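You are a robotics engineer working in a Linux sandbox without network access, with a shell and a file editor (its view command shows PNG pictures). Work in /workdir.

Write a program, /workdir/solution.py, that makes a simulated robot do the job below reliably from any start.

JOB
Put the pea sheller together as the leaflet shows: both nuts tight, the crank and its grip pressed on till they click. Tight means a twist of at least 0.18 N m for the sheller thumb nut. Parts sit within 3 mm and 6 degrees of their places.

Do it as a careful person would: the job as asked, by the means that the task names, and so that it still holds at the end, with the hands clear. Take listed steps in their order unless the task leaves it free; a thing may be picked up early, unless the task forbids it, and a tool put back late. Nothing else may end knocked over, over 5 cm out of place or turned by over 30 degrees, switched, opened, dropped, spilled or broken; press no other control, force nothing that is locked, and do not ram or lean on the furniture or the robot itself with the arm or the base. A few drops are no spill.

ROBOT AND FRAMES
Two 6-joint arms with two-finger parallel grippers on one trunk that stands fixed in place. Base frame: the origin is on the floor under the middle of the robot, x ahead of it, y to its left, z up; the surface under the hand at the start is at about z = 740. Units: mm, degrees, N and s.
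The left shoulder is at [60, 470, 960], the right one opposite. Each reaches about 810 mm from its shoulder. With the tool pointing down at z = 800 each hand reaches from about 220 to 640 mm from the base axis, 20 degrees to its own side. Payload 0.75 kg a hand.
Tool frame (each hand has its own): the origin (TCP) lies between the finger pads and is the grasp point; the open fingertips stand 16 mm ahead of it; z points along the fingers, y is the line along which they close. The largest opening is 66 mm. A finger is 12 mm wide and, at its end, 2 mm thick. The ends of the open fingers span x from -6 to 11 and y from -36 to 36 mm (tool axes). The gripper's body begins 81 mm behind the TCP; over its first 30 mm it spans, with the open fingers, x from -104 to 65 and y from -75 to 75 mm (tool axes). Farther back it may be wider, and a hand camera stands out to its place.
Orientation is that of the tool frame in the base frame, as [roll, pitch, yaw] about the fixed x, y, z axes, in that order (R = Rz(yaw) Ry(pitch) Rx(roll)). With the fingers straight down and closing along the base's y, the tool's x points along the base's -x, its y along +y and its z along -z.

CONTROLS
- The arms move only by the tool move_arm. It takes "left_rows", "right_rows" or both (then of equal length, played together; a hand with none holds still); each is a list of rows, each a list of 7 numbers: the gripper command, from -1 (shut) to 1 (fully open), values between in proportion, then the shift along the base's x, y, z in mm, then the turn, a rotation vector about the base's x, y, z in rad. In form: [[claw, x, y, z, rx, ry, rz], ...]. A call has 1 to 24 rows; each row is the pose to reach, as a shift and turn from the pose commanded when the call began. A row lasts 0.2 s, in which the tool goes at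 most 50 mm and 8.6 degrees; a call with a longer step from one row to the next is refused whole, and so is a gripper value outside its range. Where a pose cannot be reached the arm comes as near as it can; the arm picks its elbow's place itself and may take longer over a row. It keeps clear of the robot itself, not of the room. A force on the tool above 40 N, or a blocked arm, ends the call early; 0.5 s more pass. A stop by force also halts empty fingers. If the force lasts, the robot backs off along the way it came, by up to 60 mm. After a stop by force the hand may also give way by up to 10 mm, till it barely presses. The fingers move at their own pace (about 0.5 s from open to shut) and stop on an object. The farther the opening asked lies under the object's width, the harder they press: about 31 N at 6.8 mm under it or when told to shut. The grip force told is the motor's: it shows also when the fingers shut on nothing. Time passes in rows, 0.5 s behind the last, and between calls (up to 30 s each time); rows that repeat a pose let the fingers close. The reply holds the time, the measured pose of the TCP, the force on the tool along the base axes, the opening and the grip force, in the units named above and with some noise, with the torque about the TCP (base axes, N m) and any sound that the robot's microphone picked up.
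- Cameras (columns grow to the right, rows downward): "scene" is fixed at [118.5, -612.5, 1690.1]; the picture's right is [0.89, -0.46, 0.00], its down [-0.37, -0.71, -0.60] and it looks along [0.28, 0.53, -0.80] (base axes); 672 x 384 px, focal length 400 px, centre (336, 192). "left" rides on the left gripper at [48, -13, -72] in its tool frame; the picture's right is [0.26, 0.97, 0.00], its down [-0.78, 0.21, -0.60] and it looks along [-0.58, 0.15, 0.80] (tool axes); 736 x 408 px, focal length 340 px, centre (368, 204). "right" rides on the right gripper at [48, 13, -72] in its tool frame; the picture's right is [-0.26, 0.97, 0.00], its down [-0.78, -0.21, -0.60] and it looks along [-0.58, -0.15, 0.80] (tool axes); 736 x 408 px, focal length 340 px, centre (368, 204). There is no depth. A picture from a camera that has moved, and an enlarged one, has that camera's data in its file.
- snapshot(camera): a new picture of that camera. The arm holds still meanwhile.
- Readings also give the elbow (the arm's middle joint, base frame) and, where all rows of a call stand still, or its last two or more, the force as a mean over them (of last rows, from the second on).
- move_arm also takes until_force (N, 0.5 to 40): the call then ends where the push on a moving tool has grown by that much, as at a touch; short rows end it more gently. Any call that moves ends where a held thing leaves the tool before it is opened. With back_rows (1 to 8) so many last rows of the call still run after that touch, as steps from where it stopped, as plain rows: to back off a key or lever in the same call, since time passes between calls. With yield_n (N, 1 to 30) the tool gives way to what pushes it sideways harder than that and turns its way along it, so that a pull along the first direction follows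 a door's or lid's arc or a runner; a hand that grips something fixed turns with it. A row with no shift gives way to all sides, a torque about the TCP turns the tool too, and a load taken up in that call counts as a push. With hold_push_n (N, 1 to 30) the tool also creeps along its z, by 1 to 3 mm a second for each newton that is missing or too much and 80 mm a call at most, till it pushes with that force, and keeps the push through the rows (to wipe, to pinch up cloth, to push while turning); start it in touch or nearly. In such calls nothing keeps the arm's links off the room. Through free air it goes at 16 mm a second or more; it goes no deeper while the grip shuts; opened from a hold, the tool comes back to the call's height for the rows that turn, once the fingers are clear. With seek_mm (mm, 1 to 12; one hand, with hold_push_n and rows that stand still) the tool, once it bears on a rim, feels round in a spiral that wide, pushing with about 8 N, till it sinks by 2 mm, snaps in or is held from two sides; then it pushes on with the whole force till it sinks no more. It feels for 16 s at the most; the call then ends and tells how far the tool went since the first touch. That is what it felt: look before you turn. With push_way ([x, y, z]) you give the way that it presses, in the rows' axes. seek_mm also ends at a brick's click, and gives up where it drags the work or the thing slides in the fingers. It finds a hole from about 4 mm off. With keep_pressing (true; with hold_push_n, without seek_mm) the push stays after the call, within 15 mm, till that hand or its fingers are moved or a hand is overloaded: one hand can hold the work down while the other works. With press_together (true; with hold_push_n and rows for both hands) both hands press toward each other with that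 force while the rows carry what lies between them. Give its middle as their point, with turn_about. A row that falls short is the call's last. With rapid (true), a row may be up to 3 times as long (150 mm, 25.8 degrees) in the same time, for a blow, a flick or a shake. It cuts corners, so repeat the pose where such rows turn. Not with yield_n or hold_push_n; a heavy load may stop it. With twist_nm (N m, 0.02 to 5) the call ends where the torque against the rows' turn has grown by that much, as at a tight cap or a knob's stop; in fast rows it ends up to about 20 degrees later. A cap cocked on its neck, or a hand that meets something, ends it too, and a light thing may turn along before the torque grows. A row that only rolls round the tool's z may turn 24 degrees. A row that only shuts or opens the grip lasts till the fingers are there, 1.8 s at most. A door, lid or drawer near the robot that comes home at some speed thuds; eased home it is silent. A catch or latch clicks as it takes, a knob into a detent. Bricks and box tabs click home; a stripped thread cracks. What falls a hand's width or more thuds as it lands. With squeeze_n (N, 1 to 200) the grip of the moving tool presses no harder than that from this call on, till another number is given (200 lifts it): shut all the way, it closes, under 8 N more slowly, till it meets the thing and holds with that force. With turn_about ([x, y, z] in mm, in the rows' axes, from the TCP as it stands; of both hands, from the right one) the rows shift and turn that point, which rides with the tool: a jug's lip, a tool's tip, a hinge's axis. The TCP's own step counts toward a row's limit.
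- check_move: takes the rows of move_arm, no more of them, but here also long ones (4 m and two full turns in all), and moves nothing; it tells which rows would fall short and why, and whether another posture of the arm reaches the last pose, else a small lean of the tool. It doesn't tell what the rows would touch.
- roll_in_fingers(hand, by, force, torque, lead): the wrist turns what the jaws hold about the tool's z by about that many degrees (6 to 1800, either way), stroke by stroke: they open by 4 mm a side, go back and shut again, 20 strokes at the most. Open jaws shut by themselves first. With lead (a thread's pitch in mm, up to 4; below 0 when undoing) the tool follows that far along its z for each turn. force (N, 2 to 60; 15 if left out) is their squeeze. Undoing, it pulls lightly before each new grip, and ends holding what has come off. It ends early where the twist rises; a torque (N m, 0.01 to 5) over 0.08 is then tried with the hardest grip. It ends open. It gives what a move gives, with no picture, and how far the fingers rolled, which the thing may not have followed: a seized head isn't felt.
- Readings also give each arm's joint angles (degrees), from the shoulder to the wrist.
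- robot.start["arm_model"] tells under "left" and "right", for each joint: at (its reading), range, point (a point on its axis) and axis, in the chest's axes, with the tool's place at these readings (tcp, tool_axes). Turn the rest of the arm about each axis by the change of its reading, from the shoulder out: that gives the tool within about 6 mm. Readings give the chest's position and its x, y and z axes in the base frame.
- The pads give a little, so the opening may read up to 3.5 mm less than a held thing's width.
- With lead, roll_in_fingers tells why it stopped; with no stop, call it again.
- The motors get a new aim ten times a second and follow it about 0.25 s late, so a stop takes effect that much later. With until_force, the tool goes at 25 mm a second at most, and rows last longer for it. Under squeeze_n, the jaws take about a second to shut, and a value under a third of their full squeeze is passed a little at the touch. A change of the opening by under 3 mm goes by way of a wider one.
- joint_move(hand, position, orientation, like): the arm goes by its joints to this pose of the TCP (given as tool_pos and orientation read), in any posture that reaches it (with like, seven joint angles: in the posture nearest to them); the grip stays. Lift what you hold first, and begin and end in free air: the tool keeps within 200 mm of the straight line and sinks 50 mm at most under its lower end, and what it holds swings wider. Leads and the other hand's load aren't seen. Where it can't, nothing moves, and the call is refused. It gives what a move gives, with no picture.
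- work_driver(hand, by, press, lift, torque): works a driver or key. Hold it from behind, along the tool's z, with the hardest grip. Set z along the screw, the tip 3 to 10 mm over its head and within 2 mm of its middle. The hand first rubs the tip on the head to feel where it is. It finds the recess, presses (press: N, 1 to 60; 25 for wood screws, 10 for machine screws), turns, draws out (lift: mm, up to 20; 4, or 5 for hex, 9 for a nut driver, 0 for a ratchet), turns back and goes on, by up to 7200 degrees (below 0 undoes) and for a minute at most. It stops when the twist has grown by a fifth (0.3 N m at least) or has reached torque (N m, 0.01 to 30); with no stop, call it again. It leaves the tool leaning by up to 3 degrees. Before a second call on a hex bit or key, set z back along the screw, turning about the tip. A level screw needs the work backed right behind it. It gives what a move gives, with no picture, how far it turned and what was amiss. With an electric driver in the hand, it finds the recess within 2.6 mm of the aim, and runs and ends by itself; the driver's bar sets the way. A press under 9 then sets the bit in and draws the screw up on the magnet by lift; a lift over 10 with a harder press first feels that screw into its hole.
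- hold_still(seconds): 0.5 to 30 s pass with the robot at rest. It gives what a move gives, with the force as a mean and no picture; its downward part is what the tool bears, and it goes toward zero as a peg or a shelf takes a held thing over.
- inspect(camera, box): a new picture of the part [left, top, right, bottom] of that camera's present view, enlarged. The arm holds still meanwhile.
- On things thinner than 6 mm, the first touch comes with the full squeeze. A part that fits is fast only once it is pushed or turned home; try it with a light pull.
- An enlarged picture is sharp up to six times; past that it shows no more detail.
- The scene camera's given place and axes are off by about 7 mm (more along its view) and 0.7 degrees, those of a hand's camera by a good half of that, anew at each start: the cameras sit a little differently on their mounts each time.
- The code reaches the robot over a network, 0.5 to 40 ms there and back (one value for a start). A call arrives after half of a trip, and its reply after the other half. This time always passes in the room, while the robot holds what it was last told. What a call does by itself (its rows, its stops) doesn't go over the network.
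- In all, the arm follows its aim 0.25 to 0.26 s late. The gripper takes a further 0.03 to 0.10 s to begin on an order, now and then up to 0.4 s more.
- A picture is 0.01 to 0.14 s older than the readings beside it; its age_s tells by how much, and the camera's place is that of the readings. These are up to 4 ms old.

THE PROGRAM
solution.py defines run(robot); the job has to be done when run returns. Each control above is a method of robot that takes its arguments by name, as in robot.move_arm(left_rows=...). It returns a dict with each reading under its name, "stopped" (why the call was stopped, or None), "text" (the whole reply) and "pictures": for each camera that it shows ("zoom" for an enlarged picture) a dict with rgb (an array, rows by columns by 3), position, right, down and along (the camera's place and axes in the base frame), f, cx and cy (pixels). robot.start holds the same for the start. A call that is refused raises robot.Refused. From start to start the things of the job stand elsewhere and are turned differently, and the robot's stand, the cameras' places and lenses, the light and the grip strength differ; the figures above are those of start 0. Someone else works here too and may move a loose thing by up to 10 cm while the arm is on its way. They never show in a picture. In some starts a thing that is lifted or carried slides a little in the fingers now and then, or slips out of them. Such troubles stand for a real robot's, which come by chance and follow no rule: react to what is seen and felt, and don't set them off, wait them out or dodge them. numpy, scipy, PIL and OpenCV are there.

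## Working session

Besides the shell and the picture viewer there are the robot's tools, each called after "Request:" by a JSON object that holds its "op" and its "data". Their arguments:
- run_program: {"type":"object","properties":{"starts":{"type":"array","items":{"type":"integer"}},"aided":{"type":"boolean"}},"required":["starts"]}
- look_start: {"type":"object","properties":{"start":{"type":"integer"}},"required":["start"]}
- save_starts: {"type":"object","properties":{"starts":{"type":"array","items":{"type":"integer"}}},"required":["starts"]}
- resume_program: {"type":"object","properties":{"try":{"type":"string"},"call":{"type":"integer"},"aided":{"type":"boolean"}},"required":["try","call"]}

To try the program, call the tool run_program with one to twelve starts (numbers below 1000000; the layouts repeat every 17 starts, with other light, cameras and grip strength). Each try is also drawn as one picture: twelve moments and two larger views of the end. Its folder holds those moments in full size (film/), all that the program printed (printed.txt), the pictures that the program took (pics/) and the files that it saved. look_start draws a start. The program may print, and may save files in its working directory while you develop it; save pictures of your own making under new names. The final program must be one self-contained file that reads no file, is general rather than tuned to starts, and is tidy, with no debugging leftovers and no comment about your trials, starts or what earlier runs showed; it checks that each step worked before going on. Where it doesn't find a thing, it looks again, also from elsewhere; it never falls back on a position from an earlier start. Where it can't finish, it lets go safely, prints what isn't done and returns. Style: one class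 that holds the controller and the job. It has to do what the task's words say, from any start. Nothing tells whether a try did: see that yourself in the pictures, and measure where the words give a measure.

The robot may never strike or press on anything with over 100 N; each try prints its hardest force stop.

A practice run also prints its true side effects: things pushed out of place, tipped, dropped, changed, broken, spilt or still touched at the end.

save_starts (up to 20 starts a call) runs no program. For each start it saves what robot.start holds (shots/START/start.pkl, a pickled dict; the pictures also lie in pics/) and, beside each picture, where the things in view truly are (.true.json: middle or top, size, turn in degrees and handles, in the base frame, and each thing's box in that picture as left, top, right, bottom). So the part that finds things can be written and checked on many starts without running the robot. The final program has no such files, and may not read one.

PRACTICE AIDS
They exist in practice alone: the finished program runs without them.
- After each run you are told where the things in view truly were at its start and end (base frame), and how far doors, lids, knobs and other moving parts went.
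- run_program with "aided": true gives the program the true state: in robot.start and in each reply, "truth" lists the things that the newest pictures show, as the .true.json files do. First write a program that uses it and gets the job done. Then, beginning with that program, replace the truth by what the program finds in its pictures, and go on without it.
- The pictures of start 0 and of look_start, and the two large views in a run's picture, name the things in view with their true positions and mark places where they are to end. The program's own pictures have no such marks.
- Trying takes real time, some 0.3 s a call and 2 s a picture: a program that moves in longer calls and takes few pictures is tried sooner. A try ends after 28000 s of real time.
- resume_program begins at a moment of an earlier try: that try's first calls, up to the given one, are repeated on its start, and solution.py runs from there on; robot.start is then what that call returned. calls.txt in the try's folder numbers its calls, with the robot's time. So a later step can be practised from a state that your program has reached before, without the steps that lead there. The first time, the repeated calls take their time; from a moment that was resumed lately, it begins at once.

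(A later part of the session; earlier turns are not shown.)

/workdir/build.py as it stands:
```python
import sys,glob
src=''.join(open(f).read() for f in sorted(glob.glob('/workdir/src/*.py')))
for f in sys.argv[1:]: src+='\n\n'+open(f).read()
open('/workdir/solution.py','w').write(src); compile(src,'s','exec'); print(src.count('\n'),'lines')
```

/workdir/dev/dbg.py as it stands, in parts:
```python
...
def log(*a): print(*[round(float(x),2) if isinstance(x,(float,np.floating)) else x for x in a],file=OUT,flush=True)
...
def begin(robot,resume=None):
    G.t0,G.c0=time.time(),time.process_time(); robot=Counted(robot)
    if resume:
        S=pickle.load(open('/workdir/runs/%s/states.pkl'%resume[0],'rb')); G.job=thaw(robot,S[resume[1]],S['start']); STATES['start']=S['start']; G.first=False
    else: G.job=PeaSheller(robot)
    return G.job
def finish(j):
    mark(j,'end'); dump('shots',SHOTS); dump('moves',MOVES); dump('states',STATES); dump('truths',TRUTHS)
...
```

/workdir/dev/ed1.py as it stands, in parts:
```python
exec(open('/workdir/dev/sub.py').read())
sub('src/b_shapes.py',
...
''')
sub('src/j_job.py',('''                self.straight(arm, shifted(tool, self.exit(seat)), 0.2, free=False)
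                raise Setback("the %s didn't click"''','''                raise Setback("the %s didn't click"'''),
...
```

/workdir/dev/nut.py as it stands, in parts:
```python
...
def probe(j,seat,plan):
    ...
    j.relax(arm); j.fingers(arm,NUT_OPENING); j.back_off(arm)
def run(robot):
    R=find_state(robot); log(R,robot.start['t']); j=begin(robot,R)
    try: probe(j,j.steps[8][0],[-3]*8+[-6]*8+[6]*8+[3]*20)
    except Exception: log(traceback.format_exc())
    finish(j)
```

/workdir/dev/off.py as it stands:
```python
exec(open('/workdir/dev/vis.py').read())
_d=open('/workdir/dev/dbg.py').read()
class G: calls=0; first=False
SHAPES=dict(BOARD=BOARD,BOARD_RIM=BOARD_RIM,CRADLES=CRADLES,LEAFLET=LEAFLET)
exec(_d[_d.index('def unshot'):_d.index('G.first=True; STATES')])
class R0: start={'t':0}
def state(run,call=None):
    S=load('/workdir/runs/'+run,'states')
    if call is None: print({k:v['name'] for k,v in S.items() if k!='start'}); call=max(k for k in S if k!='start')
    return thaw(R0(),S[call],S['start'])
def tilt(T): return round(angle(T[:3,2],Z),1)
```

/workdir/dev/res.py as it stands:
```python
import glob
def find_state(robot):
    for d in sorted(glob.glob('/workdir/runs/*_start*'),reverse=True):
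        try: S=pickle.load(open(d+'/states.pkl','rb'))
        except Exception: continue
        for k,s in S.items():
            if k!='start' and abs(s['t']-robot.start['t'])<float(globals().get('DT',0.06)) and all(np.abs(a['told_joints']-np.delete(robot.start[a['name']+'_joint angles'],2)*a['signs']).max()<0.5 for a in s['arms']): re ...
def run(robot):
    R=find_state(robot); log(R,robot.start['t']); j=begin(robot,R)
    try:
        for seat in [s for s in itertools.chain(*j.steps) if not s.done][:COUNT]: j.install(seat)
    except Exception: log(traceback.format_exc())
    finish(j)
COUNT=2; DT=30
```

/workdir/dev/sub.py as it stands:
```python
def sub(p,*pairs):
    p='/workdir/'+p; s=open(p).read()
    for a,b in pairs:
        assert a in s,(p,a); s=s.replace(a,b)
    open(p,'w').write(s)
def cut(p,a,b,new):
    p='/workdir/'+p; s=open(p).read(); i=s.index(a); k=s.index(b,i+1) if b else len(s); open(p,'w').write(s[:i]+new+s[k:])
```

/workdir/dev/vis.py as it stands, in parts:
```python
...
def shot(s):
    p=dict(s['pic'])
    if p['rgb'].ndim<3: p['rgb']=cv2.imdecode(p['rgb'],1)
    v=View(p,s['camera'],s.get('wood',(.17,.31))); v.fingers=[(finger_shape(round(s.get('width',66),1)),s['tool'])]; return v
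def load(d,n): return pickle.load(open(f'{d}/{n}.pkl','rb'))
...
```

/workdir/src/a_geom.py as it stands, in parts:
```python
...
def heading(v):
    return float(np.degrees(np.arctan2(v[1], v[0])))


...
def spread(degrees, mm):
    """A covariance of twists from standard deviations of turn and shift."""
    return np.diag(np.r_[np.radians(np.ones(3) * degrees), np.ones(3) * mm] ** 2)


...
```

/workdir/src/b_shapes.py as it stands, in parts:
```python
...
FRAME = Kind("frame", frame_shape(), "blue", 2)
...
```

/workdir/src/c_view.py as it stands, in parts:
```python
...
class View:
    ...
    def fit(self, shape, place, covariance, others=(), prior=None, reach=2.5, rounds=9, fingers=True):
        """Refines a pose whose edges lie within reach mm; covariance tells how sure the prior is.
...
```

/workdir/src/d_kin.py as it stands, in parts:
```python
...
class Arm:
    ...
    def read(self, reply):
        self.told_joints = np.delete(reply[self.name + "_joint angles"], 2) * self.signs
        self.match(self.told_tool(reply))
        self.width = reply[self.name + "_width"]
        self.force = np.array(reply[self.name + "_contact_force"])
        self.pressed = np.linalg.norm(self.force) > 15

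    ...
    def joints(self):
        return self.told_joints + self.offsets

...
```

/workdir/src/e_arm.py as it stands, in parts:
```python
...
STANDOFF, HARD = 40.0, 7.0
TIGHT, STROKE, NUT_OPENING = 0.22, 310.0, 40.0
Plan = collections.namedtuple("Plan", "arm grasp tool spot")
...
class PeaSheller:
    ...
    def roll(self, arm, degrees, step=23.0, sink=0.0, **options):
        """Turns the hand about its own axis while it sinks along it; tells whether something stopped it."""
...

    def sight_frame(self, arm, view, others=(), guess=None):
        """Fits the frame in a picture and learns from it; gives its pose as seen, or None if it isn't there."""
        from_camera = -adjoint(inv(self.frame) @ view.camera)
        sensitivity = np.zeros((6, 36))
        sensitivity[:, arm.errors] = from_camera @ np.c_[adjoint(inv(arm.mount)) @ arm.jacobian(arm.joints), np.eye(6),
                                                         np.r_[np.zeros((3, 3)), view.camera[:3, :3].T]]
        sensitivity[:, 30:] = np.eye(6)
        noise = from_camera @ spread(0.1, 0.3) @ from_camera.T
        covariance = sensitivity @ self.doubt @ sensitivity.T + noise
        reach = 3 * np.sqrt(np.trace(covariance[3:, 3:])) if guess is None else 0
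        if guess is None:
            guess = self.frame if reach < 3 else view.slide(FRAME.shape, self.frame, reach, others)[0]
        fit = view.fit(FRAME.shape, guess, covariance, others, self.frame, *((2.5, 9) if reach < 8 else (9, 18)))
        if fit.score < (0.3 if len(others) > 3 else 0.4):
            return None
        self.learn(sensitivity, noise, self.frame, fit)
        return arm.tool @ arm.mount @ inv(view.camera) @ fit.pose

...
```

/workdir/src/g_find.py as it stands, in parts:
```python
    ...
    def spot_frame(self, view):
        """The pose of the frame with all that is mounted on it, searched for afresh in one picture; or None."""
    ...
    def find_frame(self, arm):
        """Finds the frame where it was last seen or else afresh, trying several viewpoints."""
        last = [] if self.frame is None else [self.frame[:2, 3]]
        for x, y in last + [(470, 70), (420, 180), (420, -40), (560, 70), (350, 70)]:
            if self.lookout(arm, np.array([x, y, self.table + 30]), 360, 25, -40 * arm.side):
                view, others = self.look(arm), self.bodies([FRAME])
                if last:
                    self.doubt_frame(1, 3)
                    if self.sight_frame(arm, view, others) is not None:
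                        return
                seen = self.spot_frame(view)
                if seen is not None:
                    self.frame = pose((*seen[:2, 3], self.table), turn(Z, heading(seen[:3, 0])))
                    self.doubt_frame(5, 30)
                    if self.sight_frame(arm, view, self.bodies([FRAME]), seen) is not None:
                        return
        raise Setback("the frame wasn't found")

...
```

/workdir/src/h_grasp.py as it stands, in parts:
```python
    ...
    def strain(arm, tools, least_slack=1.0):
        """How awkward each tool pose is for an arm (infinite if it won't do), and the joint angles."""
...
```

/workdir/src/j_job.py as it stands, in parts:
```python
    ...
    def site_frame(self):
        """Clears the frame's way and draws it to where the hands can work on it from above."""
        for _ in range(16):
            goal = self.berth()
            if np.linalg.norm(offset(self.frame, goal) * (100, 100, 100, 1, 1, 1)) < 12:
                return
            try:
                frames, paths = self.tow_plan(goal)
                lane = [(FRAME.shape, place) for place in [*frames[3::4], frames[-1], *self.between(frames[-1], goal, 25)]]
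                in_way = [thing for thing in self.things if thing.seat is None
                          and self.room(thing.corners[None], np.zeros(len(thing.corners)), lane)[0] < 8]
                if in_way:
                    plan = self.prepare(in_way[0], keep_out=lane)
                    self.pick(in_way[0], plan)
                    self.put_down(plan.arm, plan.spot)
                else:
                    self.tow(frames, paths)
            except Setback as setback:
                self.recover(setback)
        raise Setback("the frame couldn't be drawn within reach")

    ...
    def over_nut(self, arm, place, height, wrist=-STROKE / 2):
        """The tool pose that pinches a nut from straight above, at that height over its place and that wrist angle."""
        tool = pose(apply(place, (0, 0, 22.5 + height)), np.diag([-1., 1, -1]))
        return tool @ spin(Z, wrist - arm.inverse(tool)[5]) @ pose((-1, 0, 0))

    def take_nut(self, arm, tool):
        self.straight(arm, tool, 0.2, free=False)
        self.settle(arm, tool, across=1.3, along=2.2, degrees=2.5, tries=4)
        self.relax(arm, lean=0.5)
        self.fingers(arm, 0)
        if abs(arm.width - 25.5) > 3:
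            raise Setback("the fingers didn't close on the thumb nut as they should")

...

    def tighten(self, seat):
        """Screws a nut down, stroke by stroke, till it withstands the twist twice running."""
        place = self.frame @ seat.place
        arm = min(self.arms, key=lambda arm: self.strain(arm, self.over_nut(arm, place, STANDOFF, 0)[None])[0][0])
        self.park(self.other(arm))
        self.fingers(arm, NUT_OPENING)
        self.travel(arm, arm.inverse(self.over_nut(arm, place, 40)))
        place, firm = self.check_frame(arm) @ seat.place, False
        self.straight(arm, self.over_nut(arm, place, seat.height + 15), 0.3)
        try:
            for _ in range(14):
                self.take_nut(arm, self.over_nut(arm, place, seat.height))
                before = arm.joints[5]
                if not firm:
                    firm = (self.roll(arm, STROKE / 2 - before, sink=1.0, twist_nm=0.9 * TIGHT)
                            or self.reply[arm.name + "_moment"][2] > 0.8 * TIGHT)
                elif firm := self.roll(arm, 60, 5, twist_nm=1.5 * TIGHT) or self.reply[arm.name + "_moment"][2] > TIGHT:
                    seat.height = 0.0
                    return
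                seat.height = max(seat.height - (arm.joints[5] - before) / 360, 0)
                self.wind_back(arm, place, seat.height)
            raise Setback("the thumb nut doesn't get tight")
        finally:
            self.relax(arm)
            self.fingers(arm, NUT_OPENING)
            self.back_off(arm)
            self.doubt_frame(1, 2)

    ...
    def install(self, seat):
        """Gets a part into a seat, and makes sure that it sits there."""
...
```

```bash
cd /workdir && cat > /tmp/e3.py <<'EOF'
exec(open('/workdir/dev/sub.py').read())
cut('src/j_job.py','    def tighten(self, seat):','        place = self.frame @ seat.place\n        arm = min(self.arms, key=lambda arm: self.strain(arm, self.over_nut','''    def twist(self, arm):
        """The twist with which a hand that points down turns a nut on; the wrist's friction is part of it."""
        return self.reply[arm.name + "_moment"][2]

    def wring(self, arm):
        """Turns a nut on in small steps till it is very firm or the fingers slip round it; gives the twist it withstood."""
        start, twists = arm.tool, []
        while len(twists) < 9 and max(twists, default=0) < 1.5 * TIGHT and np.linalg.norm((arm.tool - start)[:2, 3]) < 4.5:
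            self.roll(arm, 7, 3.5)
            twists.append(self.twist(arm))
        return max(twists[-3:])

    def tighten(self, seat):
        """Screws a nut down, in long strokes till it resists and then in small steps till it is tight."""
''')
cut('src/j_job.py','            for _ in range(14):\n                self.take_nut','                seat.height = max(seat.height -','''            for _ in range(16):
                self.take_nut(arm, self.over_nut(arm, place, seat.height))
                before = arm.joints[5]
                if not firm:
                    firm = self.roll(arm, STROKE / 2 - before, 14, sink=1.0, twist_nm=SNUG) or self.twist(arm) > SNUG
                elif (twist := self.wring(arm)) > TIGHT:
                    seat.height = 0.0
                    return
                else:
                    firm = twist > SNUG
''')
sub('src/e_arm.py',('TIGHT, STROKE, NUT_OPENING = 0.22, 310.0, 40.0','SNUG, TIGHT, STROKE, NUT_OPENING = 0.16, 0.27, 310.0, 40.0'),
('''    def sight_frame(self, arm, view, others=(), guess=None):''','''    def sight_frame(self, arm, view, others=(), guess=None, least=0.3):'''),
('''        if fit.score < (0.3 if len(others) > 3 else 0.4):''','''        if fit.score < max(least, 0.4 * (len(others) <= 3)):'''))
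sub('src/g_find.py',('''if self.sight_frame(arm, view, others) is not None:''','''if self.sight_frame(arm, view, others, least=0.43) is not None:'''))
EOF
python3 /tmp/e3.py; cat dev/sub.py; sed -n '/def twist/,/pressing a part/p' src/j_job.py
cat > /tmp/t11.py <<'EOF'
exec(open('/workdir/dev/off.py').read())
H=load('runs/031_start55','shots')
for call,i in ((828,225),(837,229),(885,241)):
    j=state('031_start55',call); v=shot(H[i]); t=time.time(); r=j.spot_frame(v)
    print(i,j.frame[:3,3],heading(j.frame[:3,0]),'->',None if r is None else (r[:3,3],heading(r[:3,0]),tilt(r), v.fit(FRAME.shape,r,spread(1,2),[]).score),time.time()-t)
EOF
python3 /tmp/t11.py
```

```text
def sub(p,*pairs):
    p='/workdir/'+p; s=open(p).read()
    for a,b in pairs:
        assert a in s,(p,a); s=s.replace(a,b)
    open(p,'w').write(s)
def cut(p,a,b,new):
    p='/workdir/'+p; s=open(p).read(); i=s.index(a); k=s.index(b,i+1) if b else len(s); open(p,'w').write(s[:i]+new+s[k:])
    def twist(self, arm):
        """The twist with which a hand that points down turns a nut on; the wrist's friction is part of it."""
        return self.reply[arm.name + "_moment"][2]

    def wring(self, arm):
        """Turns a nut on in small steps till it is very firm or the fingers slip round it; gives the twist it withstood."""
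        start, twists = arm.tool, []
        while len(twists) < 9 and max(twists, default=0) < 1.5 * TIGHT and np.linalg.norm((arm.tool - start)[:2, 3]) < 4.5:
            self.roll(arm, 7, 3.5)
            twists.append(self.twist(arm))
        return max(twists[-3:])

    def tighten(self, seat):
        """Screws a nut down, in long strokes till it resists and then in small steps till it is tight."""
        place = self.frame @ seat.place
        arm = min(self.arms, key=lambda arm: self.strain(arm, self.over_nut(arm, place, STANDOFF, 0)[None])[0][0])
        self.park(self.other(arm))
        self.fingers(arm, NUT_OPENING)
        self.travel(arm, arm.inverse(self.over_nut(arm, place, 40)))
        place, firm = self.check_frame(arm) @ seat.place, False
        self.straight(arm, self.over_nut(arm, place, seat.height + 15), 0.3)
        try:
            for _ in range(16):
                self.take_nut(arm, self.over_nut(arm, place, seat.height))
                before = arm.joints[5]
                if not firm:
                    firm = self.roll(arm, STROKE / 2 - before, 14, sink=1.0, twist_nm=SNUG) or self.twist(arm) > SNUG
                elif (twist := self.wring(arm)) > TIGHT:
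                    seat.height = 0.0
                    return
                else:
                    firm = twist > SNUG
                seat.height = max(seat.height - (arm.joints[5] - before) / 360, 0)
                self.wind_back(arm, place, seat.height)
            raise Setback("the thumb nut doesn't get tight")
        finally:
            self.relax(arm)
            self.fingers(arm, NUT_OPENING)
            self.back_off(arm)
            self.doubt_frame(1, 2)

    # ------------------------------------------------------------ pressing a part on
225 [348.25  91.12 740.43] -91.45973757844418 -> (array([340.97,  79.85, 740.86]), -84.08101402910418, 0.5, 0.34129120236332355) 7.610361337661743
229 [346.26  78.78 740.41] -90.62564289277829 -> (array([341.09,  80.19, 740.74]), -84.08070806842561, 0.4, 0.3668299611468454) 9.381855010986328
241 [344.13  77.97 740.41] -86.30318546029447 -> (array([340.58,  80.04, 740.4 ]), -83.90686753899107, 0.4, 0.3629982538256294) 7.842545986175537
```

```bash
cd /workdir && python3 - <<'EOF'
s=open('dev/nut.py').read()
s=s[:s.index('def run(robot)')]+'''def run(robot):
    R=find_state(robot); log(R,robot.start['t']); j=begin(robot,R)
    try:
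        for seat in j.steps[8]:
            if not seat.done: j.install(seat)
        for seat in j.steps[8]: probe(j,seat,[4]*9)
    except Exception: log(traceback.format_exc())
    finish(j)
'''
open('dev/nut.py','w').write(s)
EOF
python3 build.py dev/dbg.py dev/res.py dev/nut.py; for s in 55 59 68; do grep "=====" runs/031_start$s/o.txt | grep "thumb"; done
```

```text
2563 lines
===== [607 767s] thumb nut cpu 177 wall 1320
===== [715 918s] thumb nut cpu 181 wall 1516
===== [738 933s] thumb nut cpu 216 wall 1509
===== [853 1088s] thumb nut cpu 220 wall 1730
===== [648 795s] thumb nut cpu 164 wall 1341
===== [788 992s] thumb nut cpu 174 wall 1598
```

Request:
{"op": "resume_program", "data": {"try": "031_start55", "call": 607, "aided": true}}

```text
start 55: the program ran to its end; ended at 1183 s after 330 calls; force stops 0; side effects: none; picture: runs/033_start55/film.png
truly, at the start (base frame, mm): sheller frame middle [496.0, 60.0, 822.0], turned -97.0 degrees; bronze bearing fork middle [363.0, 479.0, 764.0], turned 116.0 degrees; roller spring middle [270.0, 139.0, 749.0], turned 92.0 degrees; tin pod guide middle [454.0, -180.0, 763.0], turned 136.0 degrees; bronze bearing fork middle [269.0, 209.0, 768.0], turned 77.0 degrees; black pressure block middle [337.0, 393.0, 761.0], turned 31.0 degrees; roller spring middle [306.0, 443.0, 758.0], turned -125.0 degrees; tin pod guide middle [565.0, -230.0, 763.0], turned -90.0 degrees; white pea catcher middle [319.0, 67.0, 755.0], turned -155.0 degrees; yellow hull catcher middle [318.0, -360.0, 764.0], turned 101.0 degrees; green drive roller middle [565.0, 328.0, 766.0], turned 175.0 degrees; cream top roller middle [500.0, 340.0, 766.0], turned -175.0 degrees; blue bridge plate middle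 [491.0, -463.0, 758.0], turned -59.0 degrees; sheller thumb nut middle [363.0, 230.0, 757.0], turned -144.0 degrees; sheller thumb nut middle [316.0, -89.0, 748.0], turned 167.0 degrees; sheller crank middle [434.0, -302.0, 763.0], turned -41.0 degrees
truly, at the end (base frame, mm): sheller frame middle [355.0, 90.0, 822.0], turned -92.0 degrees; bronze bearing fork middle [352.0, 27.0, 824.0], turned 88.0 degrees; black pressure block middle [353.0, 27.0, 861.0], turned 88.0 degrees; tin pod guide middle [313.0, 92.0, 824.0], turned 88.0 degrees; tin pod guide middle [397.0, 89.0, 824.0], turned -92.0 degrees; white pea catcher middle [291.0, 93.0, 767.0], turned 88.0 degrees; yellow hull catcher middle [419.0, 87.0, 767.0], turned -93.0 degrees; green drive roller middle [354.0, 78.0, 813.0], turned -2.0 degrees; cream top roller middle [355.0, 91.0, 843.0], turned -2.0 degrees; blue bridge plate middle [357.0, 89.0, 893.0], turned -93.0 degrees; sheller thumb nut middle [372.0, 27.0, 897.0], turned 29.0 degrees; sheller crank middle [434.0, -302.0, 763.0], turned -41.0 degrees; black crank grip middle [668.0, -254.0, 760.0], turned -4.0 degrees; sheller guide board middle [450.0, -280.0, 759.0], turned -90.0 degrees; sheller roller board middle [449.0, 320.0, 759.0], turned -90.0 degrees; pea sheller leaflet middle [756.0, 73.0, 873.0], turned -88.0 degrees
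```

```bash
cd /workdir; grep -v "   sight\|roll back\|settle\|gauge" runs/033_start55/o.txt | sed -e "s/'tilt': 0, 'foot.*//" | cut -c1-170
```

```text
('031_start55', 607) 766.8
===== [607 767s] thumb nut cpu 0 wall 0
[611 775s] prepare thumb nut left at [355.1 230.4 758. ] moved [-0.1 -0.4  0.2] tilt 0.5 m 0.83 w 26.6 way [-0.3  0.  -1. ] spot None v 0
[622 788s] pick width 26.0 fit 0.76 219.6 [ 0.3  0.2 -0.1] hold-nom [-0.  -0.3 -0.  -0.9 -0.  -0.4]
[631 800s] feed True [ 0.1 -0.   5.9] [0.  0.1 0.1] calls 2
[637 804s] misfit thumb nut 0.64 221 [ 1.6 -0.1  0.   0.6  0.1  1.6] TRUE [0.2 0.9 6.8] yaw -133 tilt 0  v 6
[645 820s] roll 310 False J6 154.45 at [-62.4  19.  175.9] tilt 0.4 F [-2.5  0.6  0. ] M [0.01, -0.11, 0.02] w 25.7 21.2
[653 835s] roll 310 False J6 154.28 at [-61.9  19.5 173.9] tilt 0.1 F [-2.3  1.4 -0.1] M [-0.02, 0.02, 0.04] w 26.0 20.9
[661 849s] roll 310 False J6 154.5 at [-61.9  19.9 174.6] tilt 0.3 F [-1.5  1.3 -0.4] M [0.05, -0.06, 0.05] w 26.1 20.8
[669 863s] roll 310 False J6 154.39 at [-62.1  19.2 171.7] tilt 0.1 F [-1.5  1.5  5.2] M [0.13, 0.05, 0.0] w 25.1 21.4
[677 877s] roll 310 False J6 154.41 at [-62.1  19.9 171.9] tilt 0.2 F [-2.6  1.5  1. ] M [-0.03, -0.09, 0.09] w 26.0 21.1
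[685 891s] roll 310 False J6 154.82 at [-62.1  20.3 171.4] tilt 0.1 F [-0.5  0.2  1.5] M [0.24, -0.02, 0.03] w 26.1 21.3
[693 906s] roll 310 False J6 154.33 at [-62.   20.6 170.1] tilt 0.1 F [0.5 0.8 4.9] M [0.06, 0.08, 0.09] w 25.8 20.5
[701 916s] roll 309 True J6 -133.01 at [-62.   20.1 169.7] tilt 0.3 F [-1.2  1.1 -0.9] M [-0.04, -0.08, -0.25] w 25.2 20.6
[711 926s] roll 7 False J6 -149.74 at [-63.3  19.7 170.6] tilt 0.9 F [ 0.  -0.3  2. ] M [0.11, 0.11, 0.24] w 26.0 20.5
[712 926s] roll 7 False J6 -142.62 at [-63.6  20.  170.7] tilt 1.0 F [0.1 0.  0.5] M [0.03, 0.04, 0.14] w 26.0 21.0
[713 927s] roll 7 False J6 -135.22 at [-63.6  20.2 170.7] tilt 1.0 F [0.4 0.4 0.5] M [0.04, 0.04, 0.14] w 25.4 21.1
[714 928s] roll 7 False J6 -129.2 at [-63.9  20.3 170.8] tilt 1.0 F [ 0.7  1.2 -0.1] M [0.05, 0.03, 0.3] w 25.4 21.1
[715 929s] roll 7 False J6 -121.82 at [-64.   20.4 170.8] tilt 0.9 F [ 1.4 -0.7  0.1] M [0.04, -0.01, 0.28] w 25.7 20.8
[716 930s] roll 7 False J6 -114.7 at [-63.9  20.6 170.9] tilt 1.0 F [1.  1.8 0.1] M [0.07, -0.06, 0.22] w 26.2 21.3
[717 931s] roll 7 False J6 -107.34 at [-64.   20.8 170.9] tilt 0.9 F [0.1 1.3 0.2] M [-0.03, -0.11, 0.14] w 26.2 20.7
[718 932s] roll 7 False J6 -100.09 at [-64.2  21.5 171.3] tilt 0.9 F [ 2.3  0.6 -0.2] M [-0.04, -0.13, 0.11] w 25.6 20.8
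[719 933s] roll 7 False J6 -93.78 at [-65.1  22.1 171.2] tilt 0.9 F [ 1.6 -0.9  0.5] M [-0.07, -0.12, 0.36] w 25.6 21.1
[725 937s] misfit thumb nut 0.67 260 [ 0.7  2.5 -0.  -0.1  0.1  0.1] TRUE [0.2 0.9 0.8] yaw -157 tilt 0  v 9
===== [725 937s] thumb nut cpu 8 wall 297
[729 944s] prepare thumb nut right at [308.4 -88.3 749. ] moved [ 0.3 -0.2  0.1] tilt 0.7 m 0.85 w 26.6 way [-0.3  0.  -1. ] spot None v 10
[739 954s] pick width 25.3 fit 0.78 223.2 [ 0.3 -0.7 -0.3] hold-nom [-0.  -0.1  0.   0.5  0.   0.6]
[750 970s] feed True [-0.2 -0.1  6.2] [-0.  -0.1 -0.1] calls 3
[756 974s] misfit thumb nut 0.72 228 [ 0.7  0.1  0.  -0.5  0.1 -0.4] TRUE [-0.7  0.2  6.8] yaw 165 tilt 0  v 16
[764 992s] roll 310 False J6 154.17 at [ 61.2  18.9 177.6] tilt 0.4 F [-1.2  1.2  1.9] M [0.04, -0.07, 0.03] w 25.1 20.9
[772 1006s] roll 310 False J6 154.12 at [ 61.4  19.1 174.8] tilt 0.3 F [ 0.8 -0.5  6.1] M [0.12, 0.07, 0.05] w 25.2 21.2
[780 1021s] roll 310 False J6 154.21 at [ 61.7  19.8 173.5] tilt 0.2 F [-3.3  5.5  3.2] M [-0.09, -0.11, 0.01] w 25.7 20.6
[788 1035s] roll 310 False J6 154.38 at [ 61.8  19.7 173.3] tilt 0.4 F [-3.5  5.1  0.3] M [0.07, -0.07, 0.02] w 25.8 21.2
[798 1051s] roll 310 False J6 154.35 at [ 61.9  20.4 173.1] tilt 0.2 F [-0.9  1.9  0.6] M [0.22, -0.02, 0.05] w 25.6 21.0
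[806 1066s] roll 310 False J6 154.17 at [ 61.9  19.9 171. ] tilt 0.1 F [-0.9  0.9  1.3] M [0.21, 0.03, 0.03] w 25.1 21.5
[814 1080s] roll 310 False J6 154.08 at [ 61.5  19.1 169.9] tilt 0.4 F [-5.   7.8  0.6] M [-0.1, -0.05, 0.06] w 25.9 20.5
[823 1092s] roll 310 True J6 -109.51 at [ 61.1  20.2 170.6] tilt 0.2 F [ 3.1 -3.   3.2] M [0.1, 0.17, -0.15] w 26.0 21.0
[835 1104s] roll 7 False J6 -149.48 at [ 62.9  19.9 173.4] tilt 0.5 F [-3.8  5.3  0.2] M [-0.09, -0.15, 0.15] w 25.8 21.2
[836 1105s] roll 7 False J6 -142.55 at [ 63.4  19.6 173.4] tilt 0.3 F [-2.3  2.2  0.1] M [-0.01, -0.08, 0.23] w 25.8 21.1
[837 1106s] roll 7 False J6 -135.67 at [ 64.4  19.4 173.5] tilt 0.3 F [-1.  -0.8  0.6] M [0.04, -0.02, 0.26] w 25.8 21.0
[838 1107s] roll 7 False J6 -128.39 at [ 65.5  18.1 173.4] tilt 0.3 F [-1.4 -1.1  0.5] M [0.03, -0.02, 0.17] w 25.2 20.8
[839 1108s] roll 7 False J6 -121.52 at [ 67.1  17.5 173.7] tilt 0.3 F [ 2.  -7.9  3. ] M [0.06, 0.08, 0.25] w 25.2 21.0
[848 1116s] roll 7 False J6 -149.57 at [ 60.7  19.7 171.9] tilt 0.5 F [-4.5  4.7  1.2] M [-0.12, 0.0, 0.19] w 25.4 20.8
[849 1117s] roll 7 False J6 -142.69 at [ 60.7  19.9 171.8] tilt 0.4 F [-1.5  1.7 -0.1] M [0.09, 0.01, 0.27] w 25.7 21.4
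[850 1118s] roll 7 False J6 -135.19 at [ 60.1  20.  171.9] tilt 0.6 F [-1.1  1.7 -0.1] M [0.06, -0.07, 0.18] w 26.0 21.3
[851 1119s] roll 7 False J6 -128.03 at [ 60.   20.3 172. ] tilt 0.5 F [-2.2  1.9  0.1] M [0.04, 0.02, 0.13] w 26.0 21.3
[852 1120s] roll 7 False J6 -120.63 at [ 59.6  20.7 171.9] tilt 0.4 F [-1.2  1.3 -0.2] M [0.1, 0.03, 0.13] w 25.6 21.0
[853 1121s] roll 7 False J6 -114.44 at [ 59.6  21.  171.9] tilt 0.5 F [-1.8  2.2  0. ] M [0.07, 0.0, 0.26] w 25.6 21.1
[854 1122s] roll 7 False J6 -107.54 at [ 59.7  21.3 171.9] tilt 0.5 F [ 0.3  1.  -0.1] M [-0.01, 0.01, 0.21] w 25.8 21.3
[855 1123s] roll 7 False J6 -100.15 at [ 59.7  21.7 171.9] tilt 0.5 F [-0.7  2.   0.4] M [-0.06, -0.07, 0.16] w 25.9 20.7
[856 1124s] roll 7 False J6 -92.67 at [ 59.5  22.1 171.9] tilt 0.3 F [-1.6  3.4  0.7] M [-0.12, -0.19, 0.09] w 25.7 20.7
[865 1133s] roll 7 False J6 -148.94 at [ 60.1  19.8 170.9] tilt 0.3 F [-0.6  2.9 -0.9] M [0.04, 0.02, 0.16] w 25.5 20.7
[866 1134s] roll 7 False J6 -142.08 at [ 59.9  20.1 170.9] tilt 0.3 F [-3.7  5.8 -0.2] M [-0.04, -0.08, 0.34] w 25.6 21.0
[867 1135s] roll 7 False J6 -134.91 at [ 60.6  20.2 170.9] tilt 0.2 F [-2.5  2.7  0.7] M [0.01, -0.07, 0.2] w 25.9 20.8
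[868 1136s] roll 7 False J6 -127.73 at [ 60.8  20.4 170.9] tilt 0.1 F [ 1.8 -3.   3. ] M [0.13, 0.02, 0.13] w 25.9 20.9
[869 1137s] roll 7 False J6 -120.74 at [ 61.   20.1 170.9] tilt 0.1 F [-0.6  0.3  0.3] M [-0.03, 0.0, 0.06] w 25.8 21.2
[870 1138s] roll 7 False J6 -114.48 at [ 61.4  20.  170.9] tilt 0.1 F [ 0.3 -1.8  0.8] M [0.05, 0.02, 0.3] w 25.5 21.2
[871 1139s] roll 7 False J6 -107.59 at [ 62.4  19.3 170.9] tilt 0.2 F [-1.9  0.6  0.6] M [-0.03, 0.02, 0.31] w 25.5 20.5
[872 1140s] roll 7 False J6 -99.77 at [ 63.6  18.  170.8] tilt 0.4 F [-4.1  2.3  0.9] M [-0.27, -0.18, 0.17] w 25.9 21.5
[873 1140s] roll 7 False J6 -92.52 at [ 64.2  16.7 171. ] tilt 0.6 F [-3.2 -1.7  5.3] M [0.05, -0.02, 0.16] w 25.3 21.0
[879 1144s] misfit thumb nut 0.66 262 [ 1.3  2.   0.  -0.2 -0.2 -0.3] TRUE [ 0.4 -0.8  0.8] yaw 122 tilt 0  v 19
start {'centre': [378.0, 151.0, 897.0], 'yaw': 111.0, 
4 aim 6.73 J6 2.56 M 0.33 at [-62.1  19.2 171.6] w 25.7 {'centre': [378.0, 151.0, 897.0], 'yaw': 111.0, 
4 aim 10.73 J6 6.98 M 0.26 at [-62.9  18.9 171.7] w 25.8 {'centre': [378.0, 151.0, 897.0], 'yaw': 111.0, 
4 aim 14.73 J6 10.95 M 0.29 at [-63.6  18.9 171.5] w 25.3 {'centre': [378.0, 151.0, 897.0], 'yaw': 110.0, 
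4 aim 18.73 J6 14.66 M 0.29 at [-64.3  18.8 171.6] w 25.5 {'centre': [378.0, 151.0, 897.0], 'yaw': 110.0, 
4 aim 22.73 J6 19.3 M 0.08 at [-64.8  18.8 171.6] w 25.5 {'centre': [378.0, 151.0, 897.0], 'yaw': 110.0, 
4 aim 26.73 J6 23.6 M 0.11 at [-64.   19.2 171.6] w 25.5 {'centre': [378.0, 151.0, 897.0], 'yaw': 110.0, 
4 aim 30.73 J6 27.04 M 0.16 at [-63.1  19.5 171.5] w 25.5 {'centre': [378.0, 151.0, 897.0], 'yaw': 110.0, 
4 aim 34.73 J6 30.58 M 0.3 at [-63.1  19.5 171.5] w 25.6 {'centre': [378.0, 151.0, 897.0], 'yaw': 110.0, 
4 aim 38.73 J6 34.74 M 0.29 at [-63.1  19.6 171.5] w 25.7 {'centre': [378.0, 151.0, 897.0], 'yaw': 109.0, 
start {'centre': [372.0, 27.0, 897.0], 'yaw': 30.0, 
4 aim 6.47 J6 3.06 M 0.11 at [ 63.6  20.5 172.7] w 25.4 {'centre': [372.0, 27.0, 897.0], 'yaw': 30.0, 
4 aim 10.47 J6 6.64 M 0.19 at [ 63.7  20.6 172.5] w 25.4 {'centre': [372.0, 27.0, 897.0], 'yaw': 30.0, 
4 aim 14.47 J6 10.14 M 0.31 at [ 63.7  20.4 172.4] w 25.7 {'centre': [372.0, 27.0, 897.0], 'yaw': 29.0, 
4 aim 18.47 J6 14.92 M 0.22 at [ 63.7  20.3 172.5] w 25.6 {'centre': [372.0, 27.0, 897.0], 'yaw': 29.0, 
4 aim 22.47 J6 18.53 M 0.2 at [ 64.   20.4 172.3] w 26.1 {'centre': [372.0, 27.0, 897.0], 'yaw': 29.0, 
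4 aim 26.47 J6 23.22 M 0.13 at [ 63.9  20.3 172.4] w 26.1 {'centre': [372.0, 27.0, 897.0], 'yaw': 29.0, 
4 aim 30.47 J6 26.92 M 0.11 at [ 64.2  20.3 172.4] w 25.8 {'centre': [372.0, 27.0, 897.0], 'yaw': 29.0, 
4 aim 34.47 J6 31.37 M 0.05 at [ 64.1  20.2 172.4] w 25.8 {'centre': [372.0, 27.0, 897.0], 'yaw': 29.0, 
4 aim 38.47 J6 34.73 M 0.15 at [ 64.3  20.1 172.3] w 25.4 {'centre': [372.0, 27.0, 897.0], 'yaw': 29.0, 
===== [937 1182s] end cpu 16 wall 768
```

```bash
cd /workdir && python3 - <<'EOF'
exec(open('/workdir/dev/sub.py').read())
sub('src/j_job.py',('max(twists, default=0) < 1.5 * TIGHT','max(twists, default=0) < 1.6 * TIGHT'),('return max(twists[-3:])','return max(twists)'))
sub('src/e_arm.py',('0.16, 0.27, 310.0','0.16, 0.25, 310.0'))
EOF
for d in runs/03[01]_start*; do echo "$d snaps: $(grep -c 'snap' $d/o.txt)  $(grep 'misfit crank' $d/o.txt | sed -e 's/.*misfit crank//' -e 's/v [0-9]*$//' | tr -s ' ' | tr '\n' '|')"; done; grep -h "heard\|!!" runs/03[01]_start*/o.txt | sed -e 's/^\[[0-9]* [0-9]*s\]//' | sort | uniq -c | sort -rn | head -20
```

```text
runs/030_start42 snaps: 0  
runs/030_start43 snaps: 2   0.59 346 [-0.4 0.6 -0.3 0.8 1.2 -1.5] | grip 0.59 283 [-0.3 -0.8 0. 0.3 0.5 -1.5] |
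runs/030_start44 snaps: 2   0.61 375 [-0.2 1. -0. 0.4 -0.4 -1.5] | grip 0.65 250 [-0.1 0. -0. 0.2 -0.9 -0.9] |
runs/030_start45 snaps: 2   0.69 480 [ 0.5 0.2 -0.2 -0.2 1.1 -0.7] | grip 0.63 286 [ 0.5 -0.8 -0. 0.4 0.6 -1. ] |
runs/030_start47 snaps: 2   0.73 538 [-0.2 -0.1 -0.1 0.4 0.8 -1.4] | grip 0.56 257 [-0.4 -0.4 -0. 0.6 0.5 -0.5] |
runs/030_start48 snaps: 2   0.66 494 [ 0.6 0.2 0.5 0.1 -1.2 -0.6] | grip 0.72 210 [ 1. -0.1 0. 0.4 -1. -2.6] |
runs/030_start49 snaps: 2   0.69 538 [-0.5 0.8 -0.1 -0.3 1.3 -0.7] | grip 0.55 256 [-0.3 -0.2 0. 0.4 0.2 -1.2] |
runs/030_start50 snaps: 2   0.74 540 [-0.5 0.3 -0.1 0.3 1.1 -0. ] | grip 0.57 287 [-0.6 0.4 0. -0.2 0.1 0.5] |
runs/030_start51 snaps: 1   0.64 374 [ 0.3 0.8 0.2 0.5 -1.4 -1.2] |
runs/030_start52 snaps: 2   0.73 542 [-0.8 0.3 -0.2 0.5 1.1 0. ] | grip 0.55 290 [-0.6 0.2 -0. 0. 0.2 0. ] |
runs/030_start53 snaps: 2   0.63 483 [ 0.4 0.7 -0.1 0.3 0.3 -0. ] | grip 0.55 284 [-0.7 -0.7 -0. 0.7 0.8 0.1] |
runs/030_start63 snaps: 2   0.71 483 [-0.1 0.7 -0.6 0.7 1.3 -0.6] | grip 0.63 288 [-0.1 -2.1 -0. 0.6 0.9 -0.3] |
runs/031_start54 snaps: 2   0.68 538 [-0.6 1. -0.3 0.3 0.9 1.1] | grip 0.58 286 [-0.3 -0.2 -0. 0.6 0.2 1. ] |
runs/031_start55 snaps: 2   0.58 394 [-0.2 0.9 -0.1 0.4 0.5 -1.4] | grip 0.63 274 [ 0.7 -0.1 -0.1 -0.1 0.1 -0.7] |
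runs/031_start56 snaps: 2   0.71 537 [-0.7 0.4 -0.1 0.4 0.9 -0.4] | grip 0.6 284 [-0.7 -0.7 -0. 0.6 0.9 0.2] |
runs/031_start57 snaps: 2   0.58 374 [-0.6 1.1 -0.2 0.7 1.5 -1.2] | grip 0.57 286 [-0. -0.5 -0. 0.6 0.8 0.3] |
runs/031_start58 snaps: 2   0.59 370 [ 0.1 1.4 0.1 0.6 -1.1 -1.7] | grip 0.61 253 [ 0.8 0.1 -0. 0.5 -1. -2.1] |
runs/031_start59 snaps: 2   0.71 534 [-1. 0.5 -0.2 0.2 1.1 0.7] | grip 0.58 287 [-0.3 -0.6 -0. 0.7 -0.5 -0.1] |
runs/031_start60 snaps: 2   0.6 420 [ 0.1 0.6 -0. 0.4 1.4 -1.7] | grip 0.61 283 [-0.4 -0.7 0. 0.2 0.7 0. ] |
runs/031_start61 snaps: 2   0.57 371 [ 0.3 1. 0.3 0.3 -0.9 -1.6] | grip 0.59 289 [ 0. -0.5 -0. 0.5 -1. -0.5] |
runs/031_start64 snaps: 2   0.62 492 [-0.1 0.3 -0.1 0.3 1.5 -1.1] | grip 0.63 231 [ 0.6 -0.1 -0. 0.5 0.1 -1.1] |
runs/031_start65 snaps: 0  
runs/031_start66 snaps: 2   0.5 314 [ 0.8 3.2 -1.9 1.2 1.3 10.3] | 0.46 514 [-0.1 -0.7 2. 1.4 0.8 9.3] | 0.65 458 [ 1. 1.5 1.8 2.5 1.8 10.5] | 0.51 415 [ 1.4 3. -2.4 2. 0.7 10.6] | 0.66 526 [-0.4 0.6 -0.1 0. 0.9 0.2] | grip 0.58 289 [-0.1 -0.3 -0. 0.9 0.2 0. ] |
runs/031_start68 snaps: 2   0.67 537 [ 0.7 0.7 0.2 -0.2 -1.4 0.7] | grip 0.63 240 [ 1.1 -0.1 -0. 0.3 -1.2 -2.7] |
     43  !! move_arm ['heard: snap']
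      2  !! move_arm ['stopped in row 8 (left hand): the held thing left the tool; the commanded pose is now the measured one']
      1  !! move_arm ['the left wrist leant on something, up to 7 N']
      1  !! move_arm ['stopped in row 9 (right hand): the held thing left the tool; the commanded pose is now the measured one']
      1  !! move_arm ['stopped in row 9 (left hand): the held thing left the tool; the commanded pose is now the measured one']
      1  !! move_arm ['stopped in row 6 (left hand): the held thing left the tool; the commanded pose is now the measured one']
      1  !! move_arm ['stopped in row 5 (left hand): the held thing left the tool; the commanded pose is now the measured one']
      1  !! move_arm ['stopped in row 2 (left hand): the held thing left the tool; the commanded pose is now the measured one']
      1  !! move_arm ['stopped in row 15 (left hand): the force on the tool passed its limit at 42 N (the readings are from after the stop); the commanded pose is now the measured one']
      1  !! move_arm ['heard: thud', 'stopped in row 8 (right hand): the held thing left the tool; the commanded pose is now the measured one']
      1  !! move_arm ['heard: thud', 'stopped in row 20 (left hand): the held thing left the tool; the commanded pose is now the measured one']
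      1  !! move_arm ['heard: thud', 'stopped in row 15 (left hand): the held thing left the tool; the commanded pose is now the measured one']
      1  !! move_arm ['heard: thud', 'stopped in row 10 (left hand): the held thing left the tool; the commanded pose is now the measured one']
```

```bash
cd /workdir && sed -n '/===== .* crank cpu/,$p' runs/031_start66/o.txt | grep -v "   sight" | cut -c1-170 | head -70
```

```text
===== [885 1126s] crank cpu 174 wall 1742
[889 1134s] prepare crank right at [ 264.  -263.9  754.4] moved [-1.2  1.9 -0.3] tilt 0.3 m 0.75 w 24 way [ 0.   0.3 -1. ] spot [368.3  -6.9 740.4] v 263
[900 1147s] pick width 23.0 fit 0.7 466.5 [ 0.  -0.9 -0.5] hold-nom [ 0.  -0.8  0.   0.9  0.   0.2]
[901 1147s] gauge 0.65 429 d [ 0.2 -0.9  0.  -0.2 -0.1  1.1] w 23.0 v 265
[903 1151s] gauge 0.64 433 d [ 0.4  0.6  0.3  0.   0.  -0. ] w 23.0 v 266
[905 1154s]   settle True [ 0.   0.7 -0.1] [0.2 0.1 0.2] n 1
[912 1163s] prepare crank right at [393.5  -0.2 754.9] moved [0.2 0.3 1.6] tilt 1.0 m 0.73 w 24 way [ 0.7  0.  -0.7] spot None v 267
[923 1178s] pick width 22.3 fit 0.66 364.5 [-2.9 -1.2 -1.4] hold-nom [ 0.   0.9  0.   0.3  0.  -0.3]
[924 1178s] gauge 0.72 212 d [ 0.1 -0.4  0.7 -1.6 -0.2  3.3] w 22.3 v 269
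[928 1186s] gauge 0.7 212 d [-0.2  0.3  0.1 -0.5 -0.1  0.8] w 22.3 v 271
[932 1190s]   settle True [-0.4 -0.3  0.5] [ 0.7  0.7 -0. ] n 3
[936 1196s] feed True [ 7.4  1.2 -3.3] [ 0.2 -0.5 -0.2] calls 4
[937 1198s]    pressing [ 6.   1.7 -5.2] [ 0.1 -0.8 -0.2] F [ 17.1 -10.4   6.2] w 21.9
[938 1198s]    pressing [ 5.2  1.9 -5.1] [ 0.2 -1.1 -0.4] F [ 24.1 -13.9   8.8] w 21.9
[939 1199s]    pressing [ 3.3  2.9 -5.3] [ 0.4 -1.1 -0.5] F [ 27.2 -14.1   9.6] w 22.4
[940 1200s]    pressing [ 0.7  4.4 -5.2] [ 0.3 -0.9 -0.3] F [ 27.4 -14.4   9.2] w 21.6
[941 1201s]    pressing [-1.3  5.6 -5.1] [ 0.2 -1.  -0.2] F [ 28.4 -15.2   9.7] w 22.0
[942 1202s]    pressing [-3.4  7.1 -4.8] [ 0.1 -1.  -0.1] F [ 26.3 -12.5   9.4] w 22.0
[943 1202s]    pressing [-5.6  8.2 -4.9] [-0.  -1.  -0.1] F [ 27.6 -12.9   9.2] w 22.0
[944 1203s]    pressing [-8.8  9.8 -4.7] [-0.2 -1.  -0. ] F [ 29.5 -13.8   8.6] w 22.0
[946 1206s]    pressing [-3.7  6.4 -3.9] [-0.  -0.9 -0.6] F [-10.    4.5  -5. ] w 21.9
[952 1210s] sight_crank 0.2 420.75 pin at [91.  0. 21.] [-0.3  0.1 10.  -0.   0.9 -0.5] v 273
[953 1210s] misfit crank 0.5 314 [ 0.8  3.2 -1.9  1.2  1.3 10.3]  v 274
[956 1212s] sight_crank 0.2 505.5 pin at [91.  0. 21.] [-0.2  0.1 -4.9  0.3  0.8  0.1] v 276
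[957 1212s] misfit crank 0.46 514 [-0.1 -0.7  2.   1.4  0.8  9.3]  v 277
[960 1217s] sight_crank 0.3 464.25 pin at [91.  0. 21.] [ 0.1  0.2  5.8  0.3 -0.2  1. ] v 279
[961 1217s] misfit crank 0.65 458 [ 1.   1.5  1.8  2.5  1.8 10.5]  v 280
[964 1221s] sight_crank 0.14 323.25 pin at [91.  0. 21.] [ -0.2   0.2 -16.8   0.2   0.7  -1.4] v 282
[965 1221s] misfit crank 0.51 415 [ 1.4  3.  -2.4  2.   0.7 10.6]  v 283
[965 1221s] SETBACK the crank doesn't sit in its seat v 283 ['install', 'verify']
===== [965 1221s] setback cpu 190 wall 1880
[970 1231s] prepare crank right at [379.6  68.  786.8] moved [-0.6  0.2  1.3] tilt 92.2 m 0.58 w 24 way [ 0.9  0.  -0.5] spot None v 285
[982 1245s] pick width 22.4 fit 0.66 480.0 [ 0.2  0.5 -0. ] hold-nom [-0.  -0.6  0.   0.7  0.   0.3]
[983 1245s] gauge 0.65 417 d [-0.1  1.2 -0.5 -0.5 -0.1  0.7] w 22.4 v 287
[986 1248s] gauge 0.65 416 d [ 0.1  1.9  0.3 -0.2 -0.1  0.7] w 22.4 v 289
[988 1253s]   settle True [-0.6 -0.1 -0.3] [-0.6  0.3  0.2] n 1
[993 1262s] feed True [ 4.4  0.5 -2.3] [-0. -0.  0.] calls 5
[994 1262s]    pressing [ 0.4  0.5 -2. ] [ 0.1 -0.   0. ] F [ 6.  -6.1  1. ] w 22.4
[995 1263s]    pressing [-0.5  1.1 -2. ] [0.  0.1 0. ] F [ 9.4 -7.5  1.8] w 22.4
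[996 1264s] !! move_arm ['heard: snap']
[996 1264s]    pressing [-1.7  1.3 -1.6] [-0.2  0.5 -0.1] F [15.3 -9.7  6.4] w 22.4
[1002 1268s] sight_crank 0.64 528.0 pin at [91.   0.1 21. ] [-0.2  0.2  0.  -0.   0.8  0.2] v 291
[1003 1268s] misfit crank 0.66 526 [-0.4  0.6 -0.1  0.   0.9  0.2]  v 292
===== [1003 1268s] crank grip cpu 199 wall 1973
[1006 1274s] prepare crank grip right at [ 344.3 -272.   769.3] moved [0.4 0.6 0.1] tilt 0.3 m 0.79 w 19 way [-0.7  0.  -0.7] spot None v 293
[1015 1282s] pick width 18.9 fit 0.67 288.6 [-0.2  0.1 -0.5] hold-nom [-0.  -0.1 -0.   0.  -0.   1.2]
[1016 1282s] gauge 0.63 212 d [ 0.3  0.1  0.5 -0.1 -0.1  0.6] w 18.9 v 295
[1019 1290s] sight_crank 0.55 351.75 pin at [91.   0.4 21. ] [-0.   0.2  0.   0.7  0.5 -0. ] v 297
[1020 1290s] gauge 0.59 212 d [ 0.  -0.3  0.  -0.1 -0.  -0. ] w 18.9 v 298
[1024 1295s]   settle True [-0.2 -0.5 -0.3] [-0.7 -1.1 -0.2] n 3
[1028 1300s] feed True [ 4.2 -0.1 -1.6] [-0.1  0.1  0.1] calls 4
[1029 1301s]    pressing [ 0.8  1.  -1.6] [0.  0.  0.1] F [ 5.  -5.1  2.6] w 18.9
[1030 1302s] !! move_arm ['heard: snap']
[1030 1302s]    pressing [-0.5  2.2 -1.7] [0.1 0.1 0.1] F [ 6.5 -5.2  4. ] w 18.9
[1036 1306s] sight_crank 0.58 323.25 pin at [91.   2.1 21. ] [0.  0.1 0.  0.4 0.2 0.4] v 300
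[1037 1306s] misfit crank grip 0.58 289 [-0.1 -0.3 -0.   0.9  0.2  0. ]  v 301
===== [1037 1306s] leave cpu 205 wall 2030
===== [1038 1311s] end cpu 205 wall 2033
```

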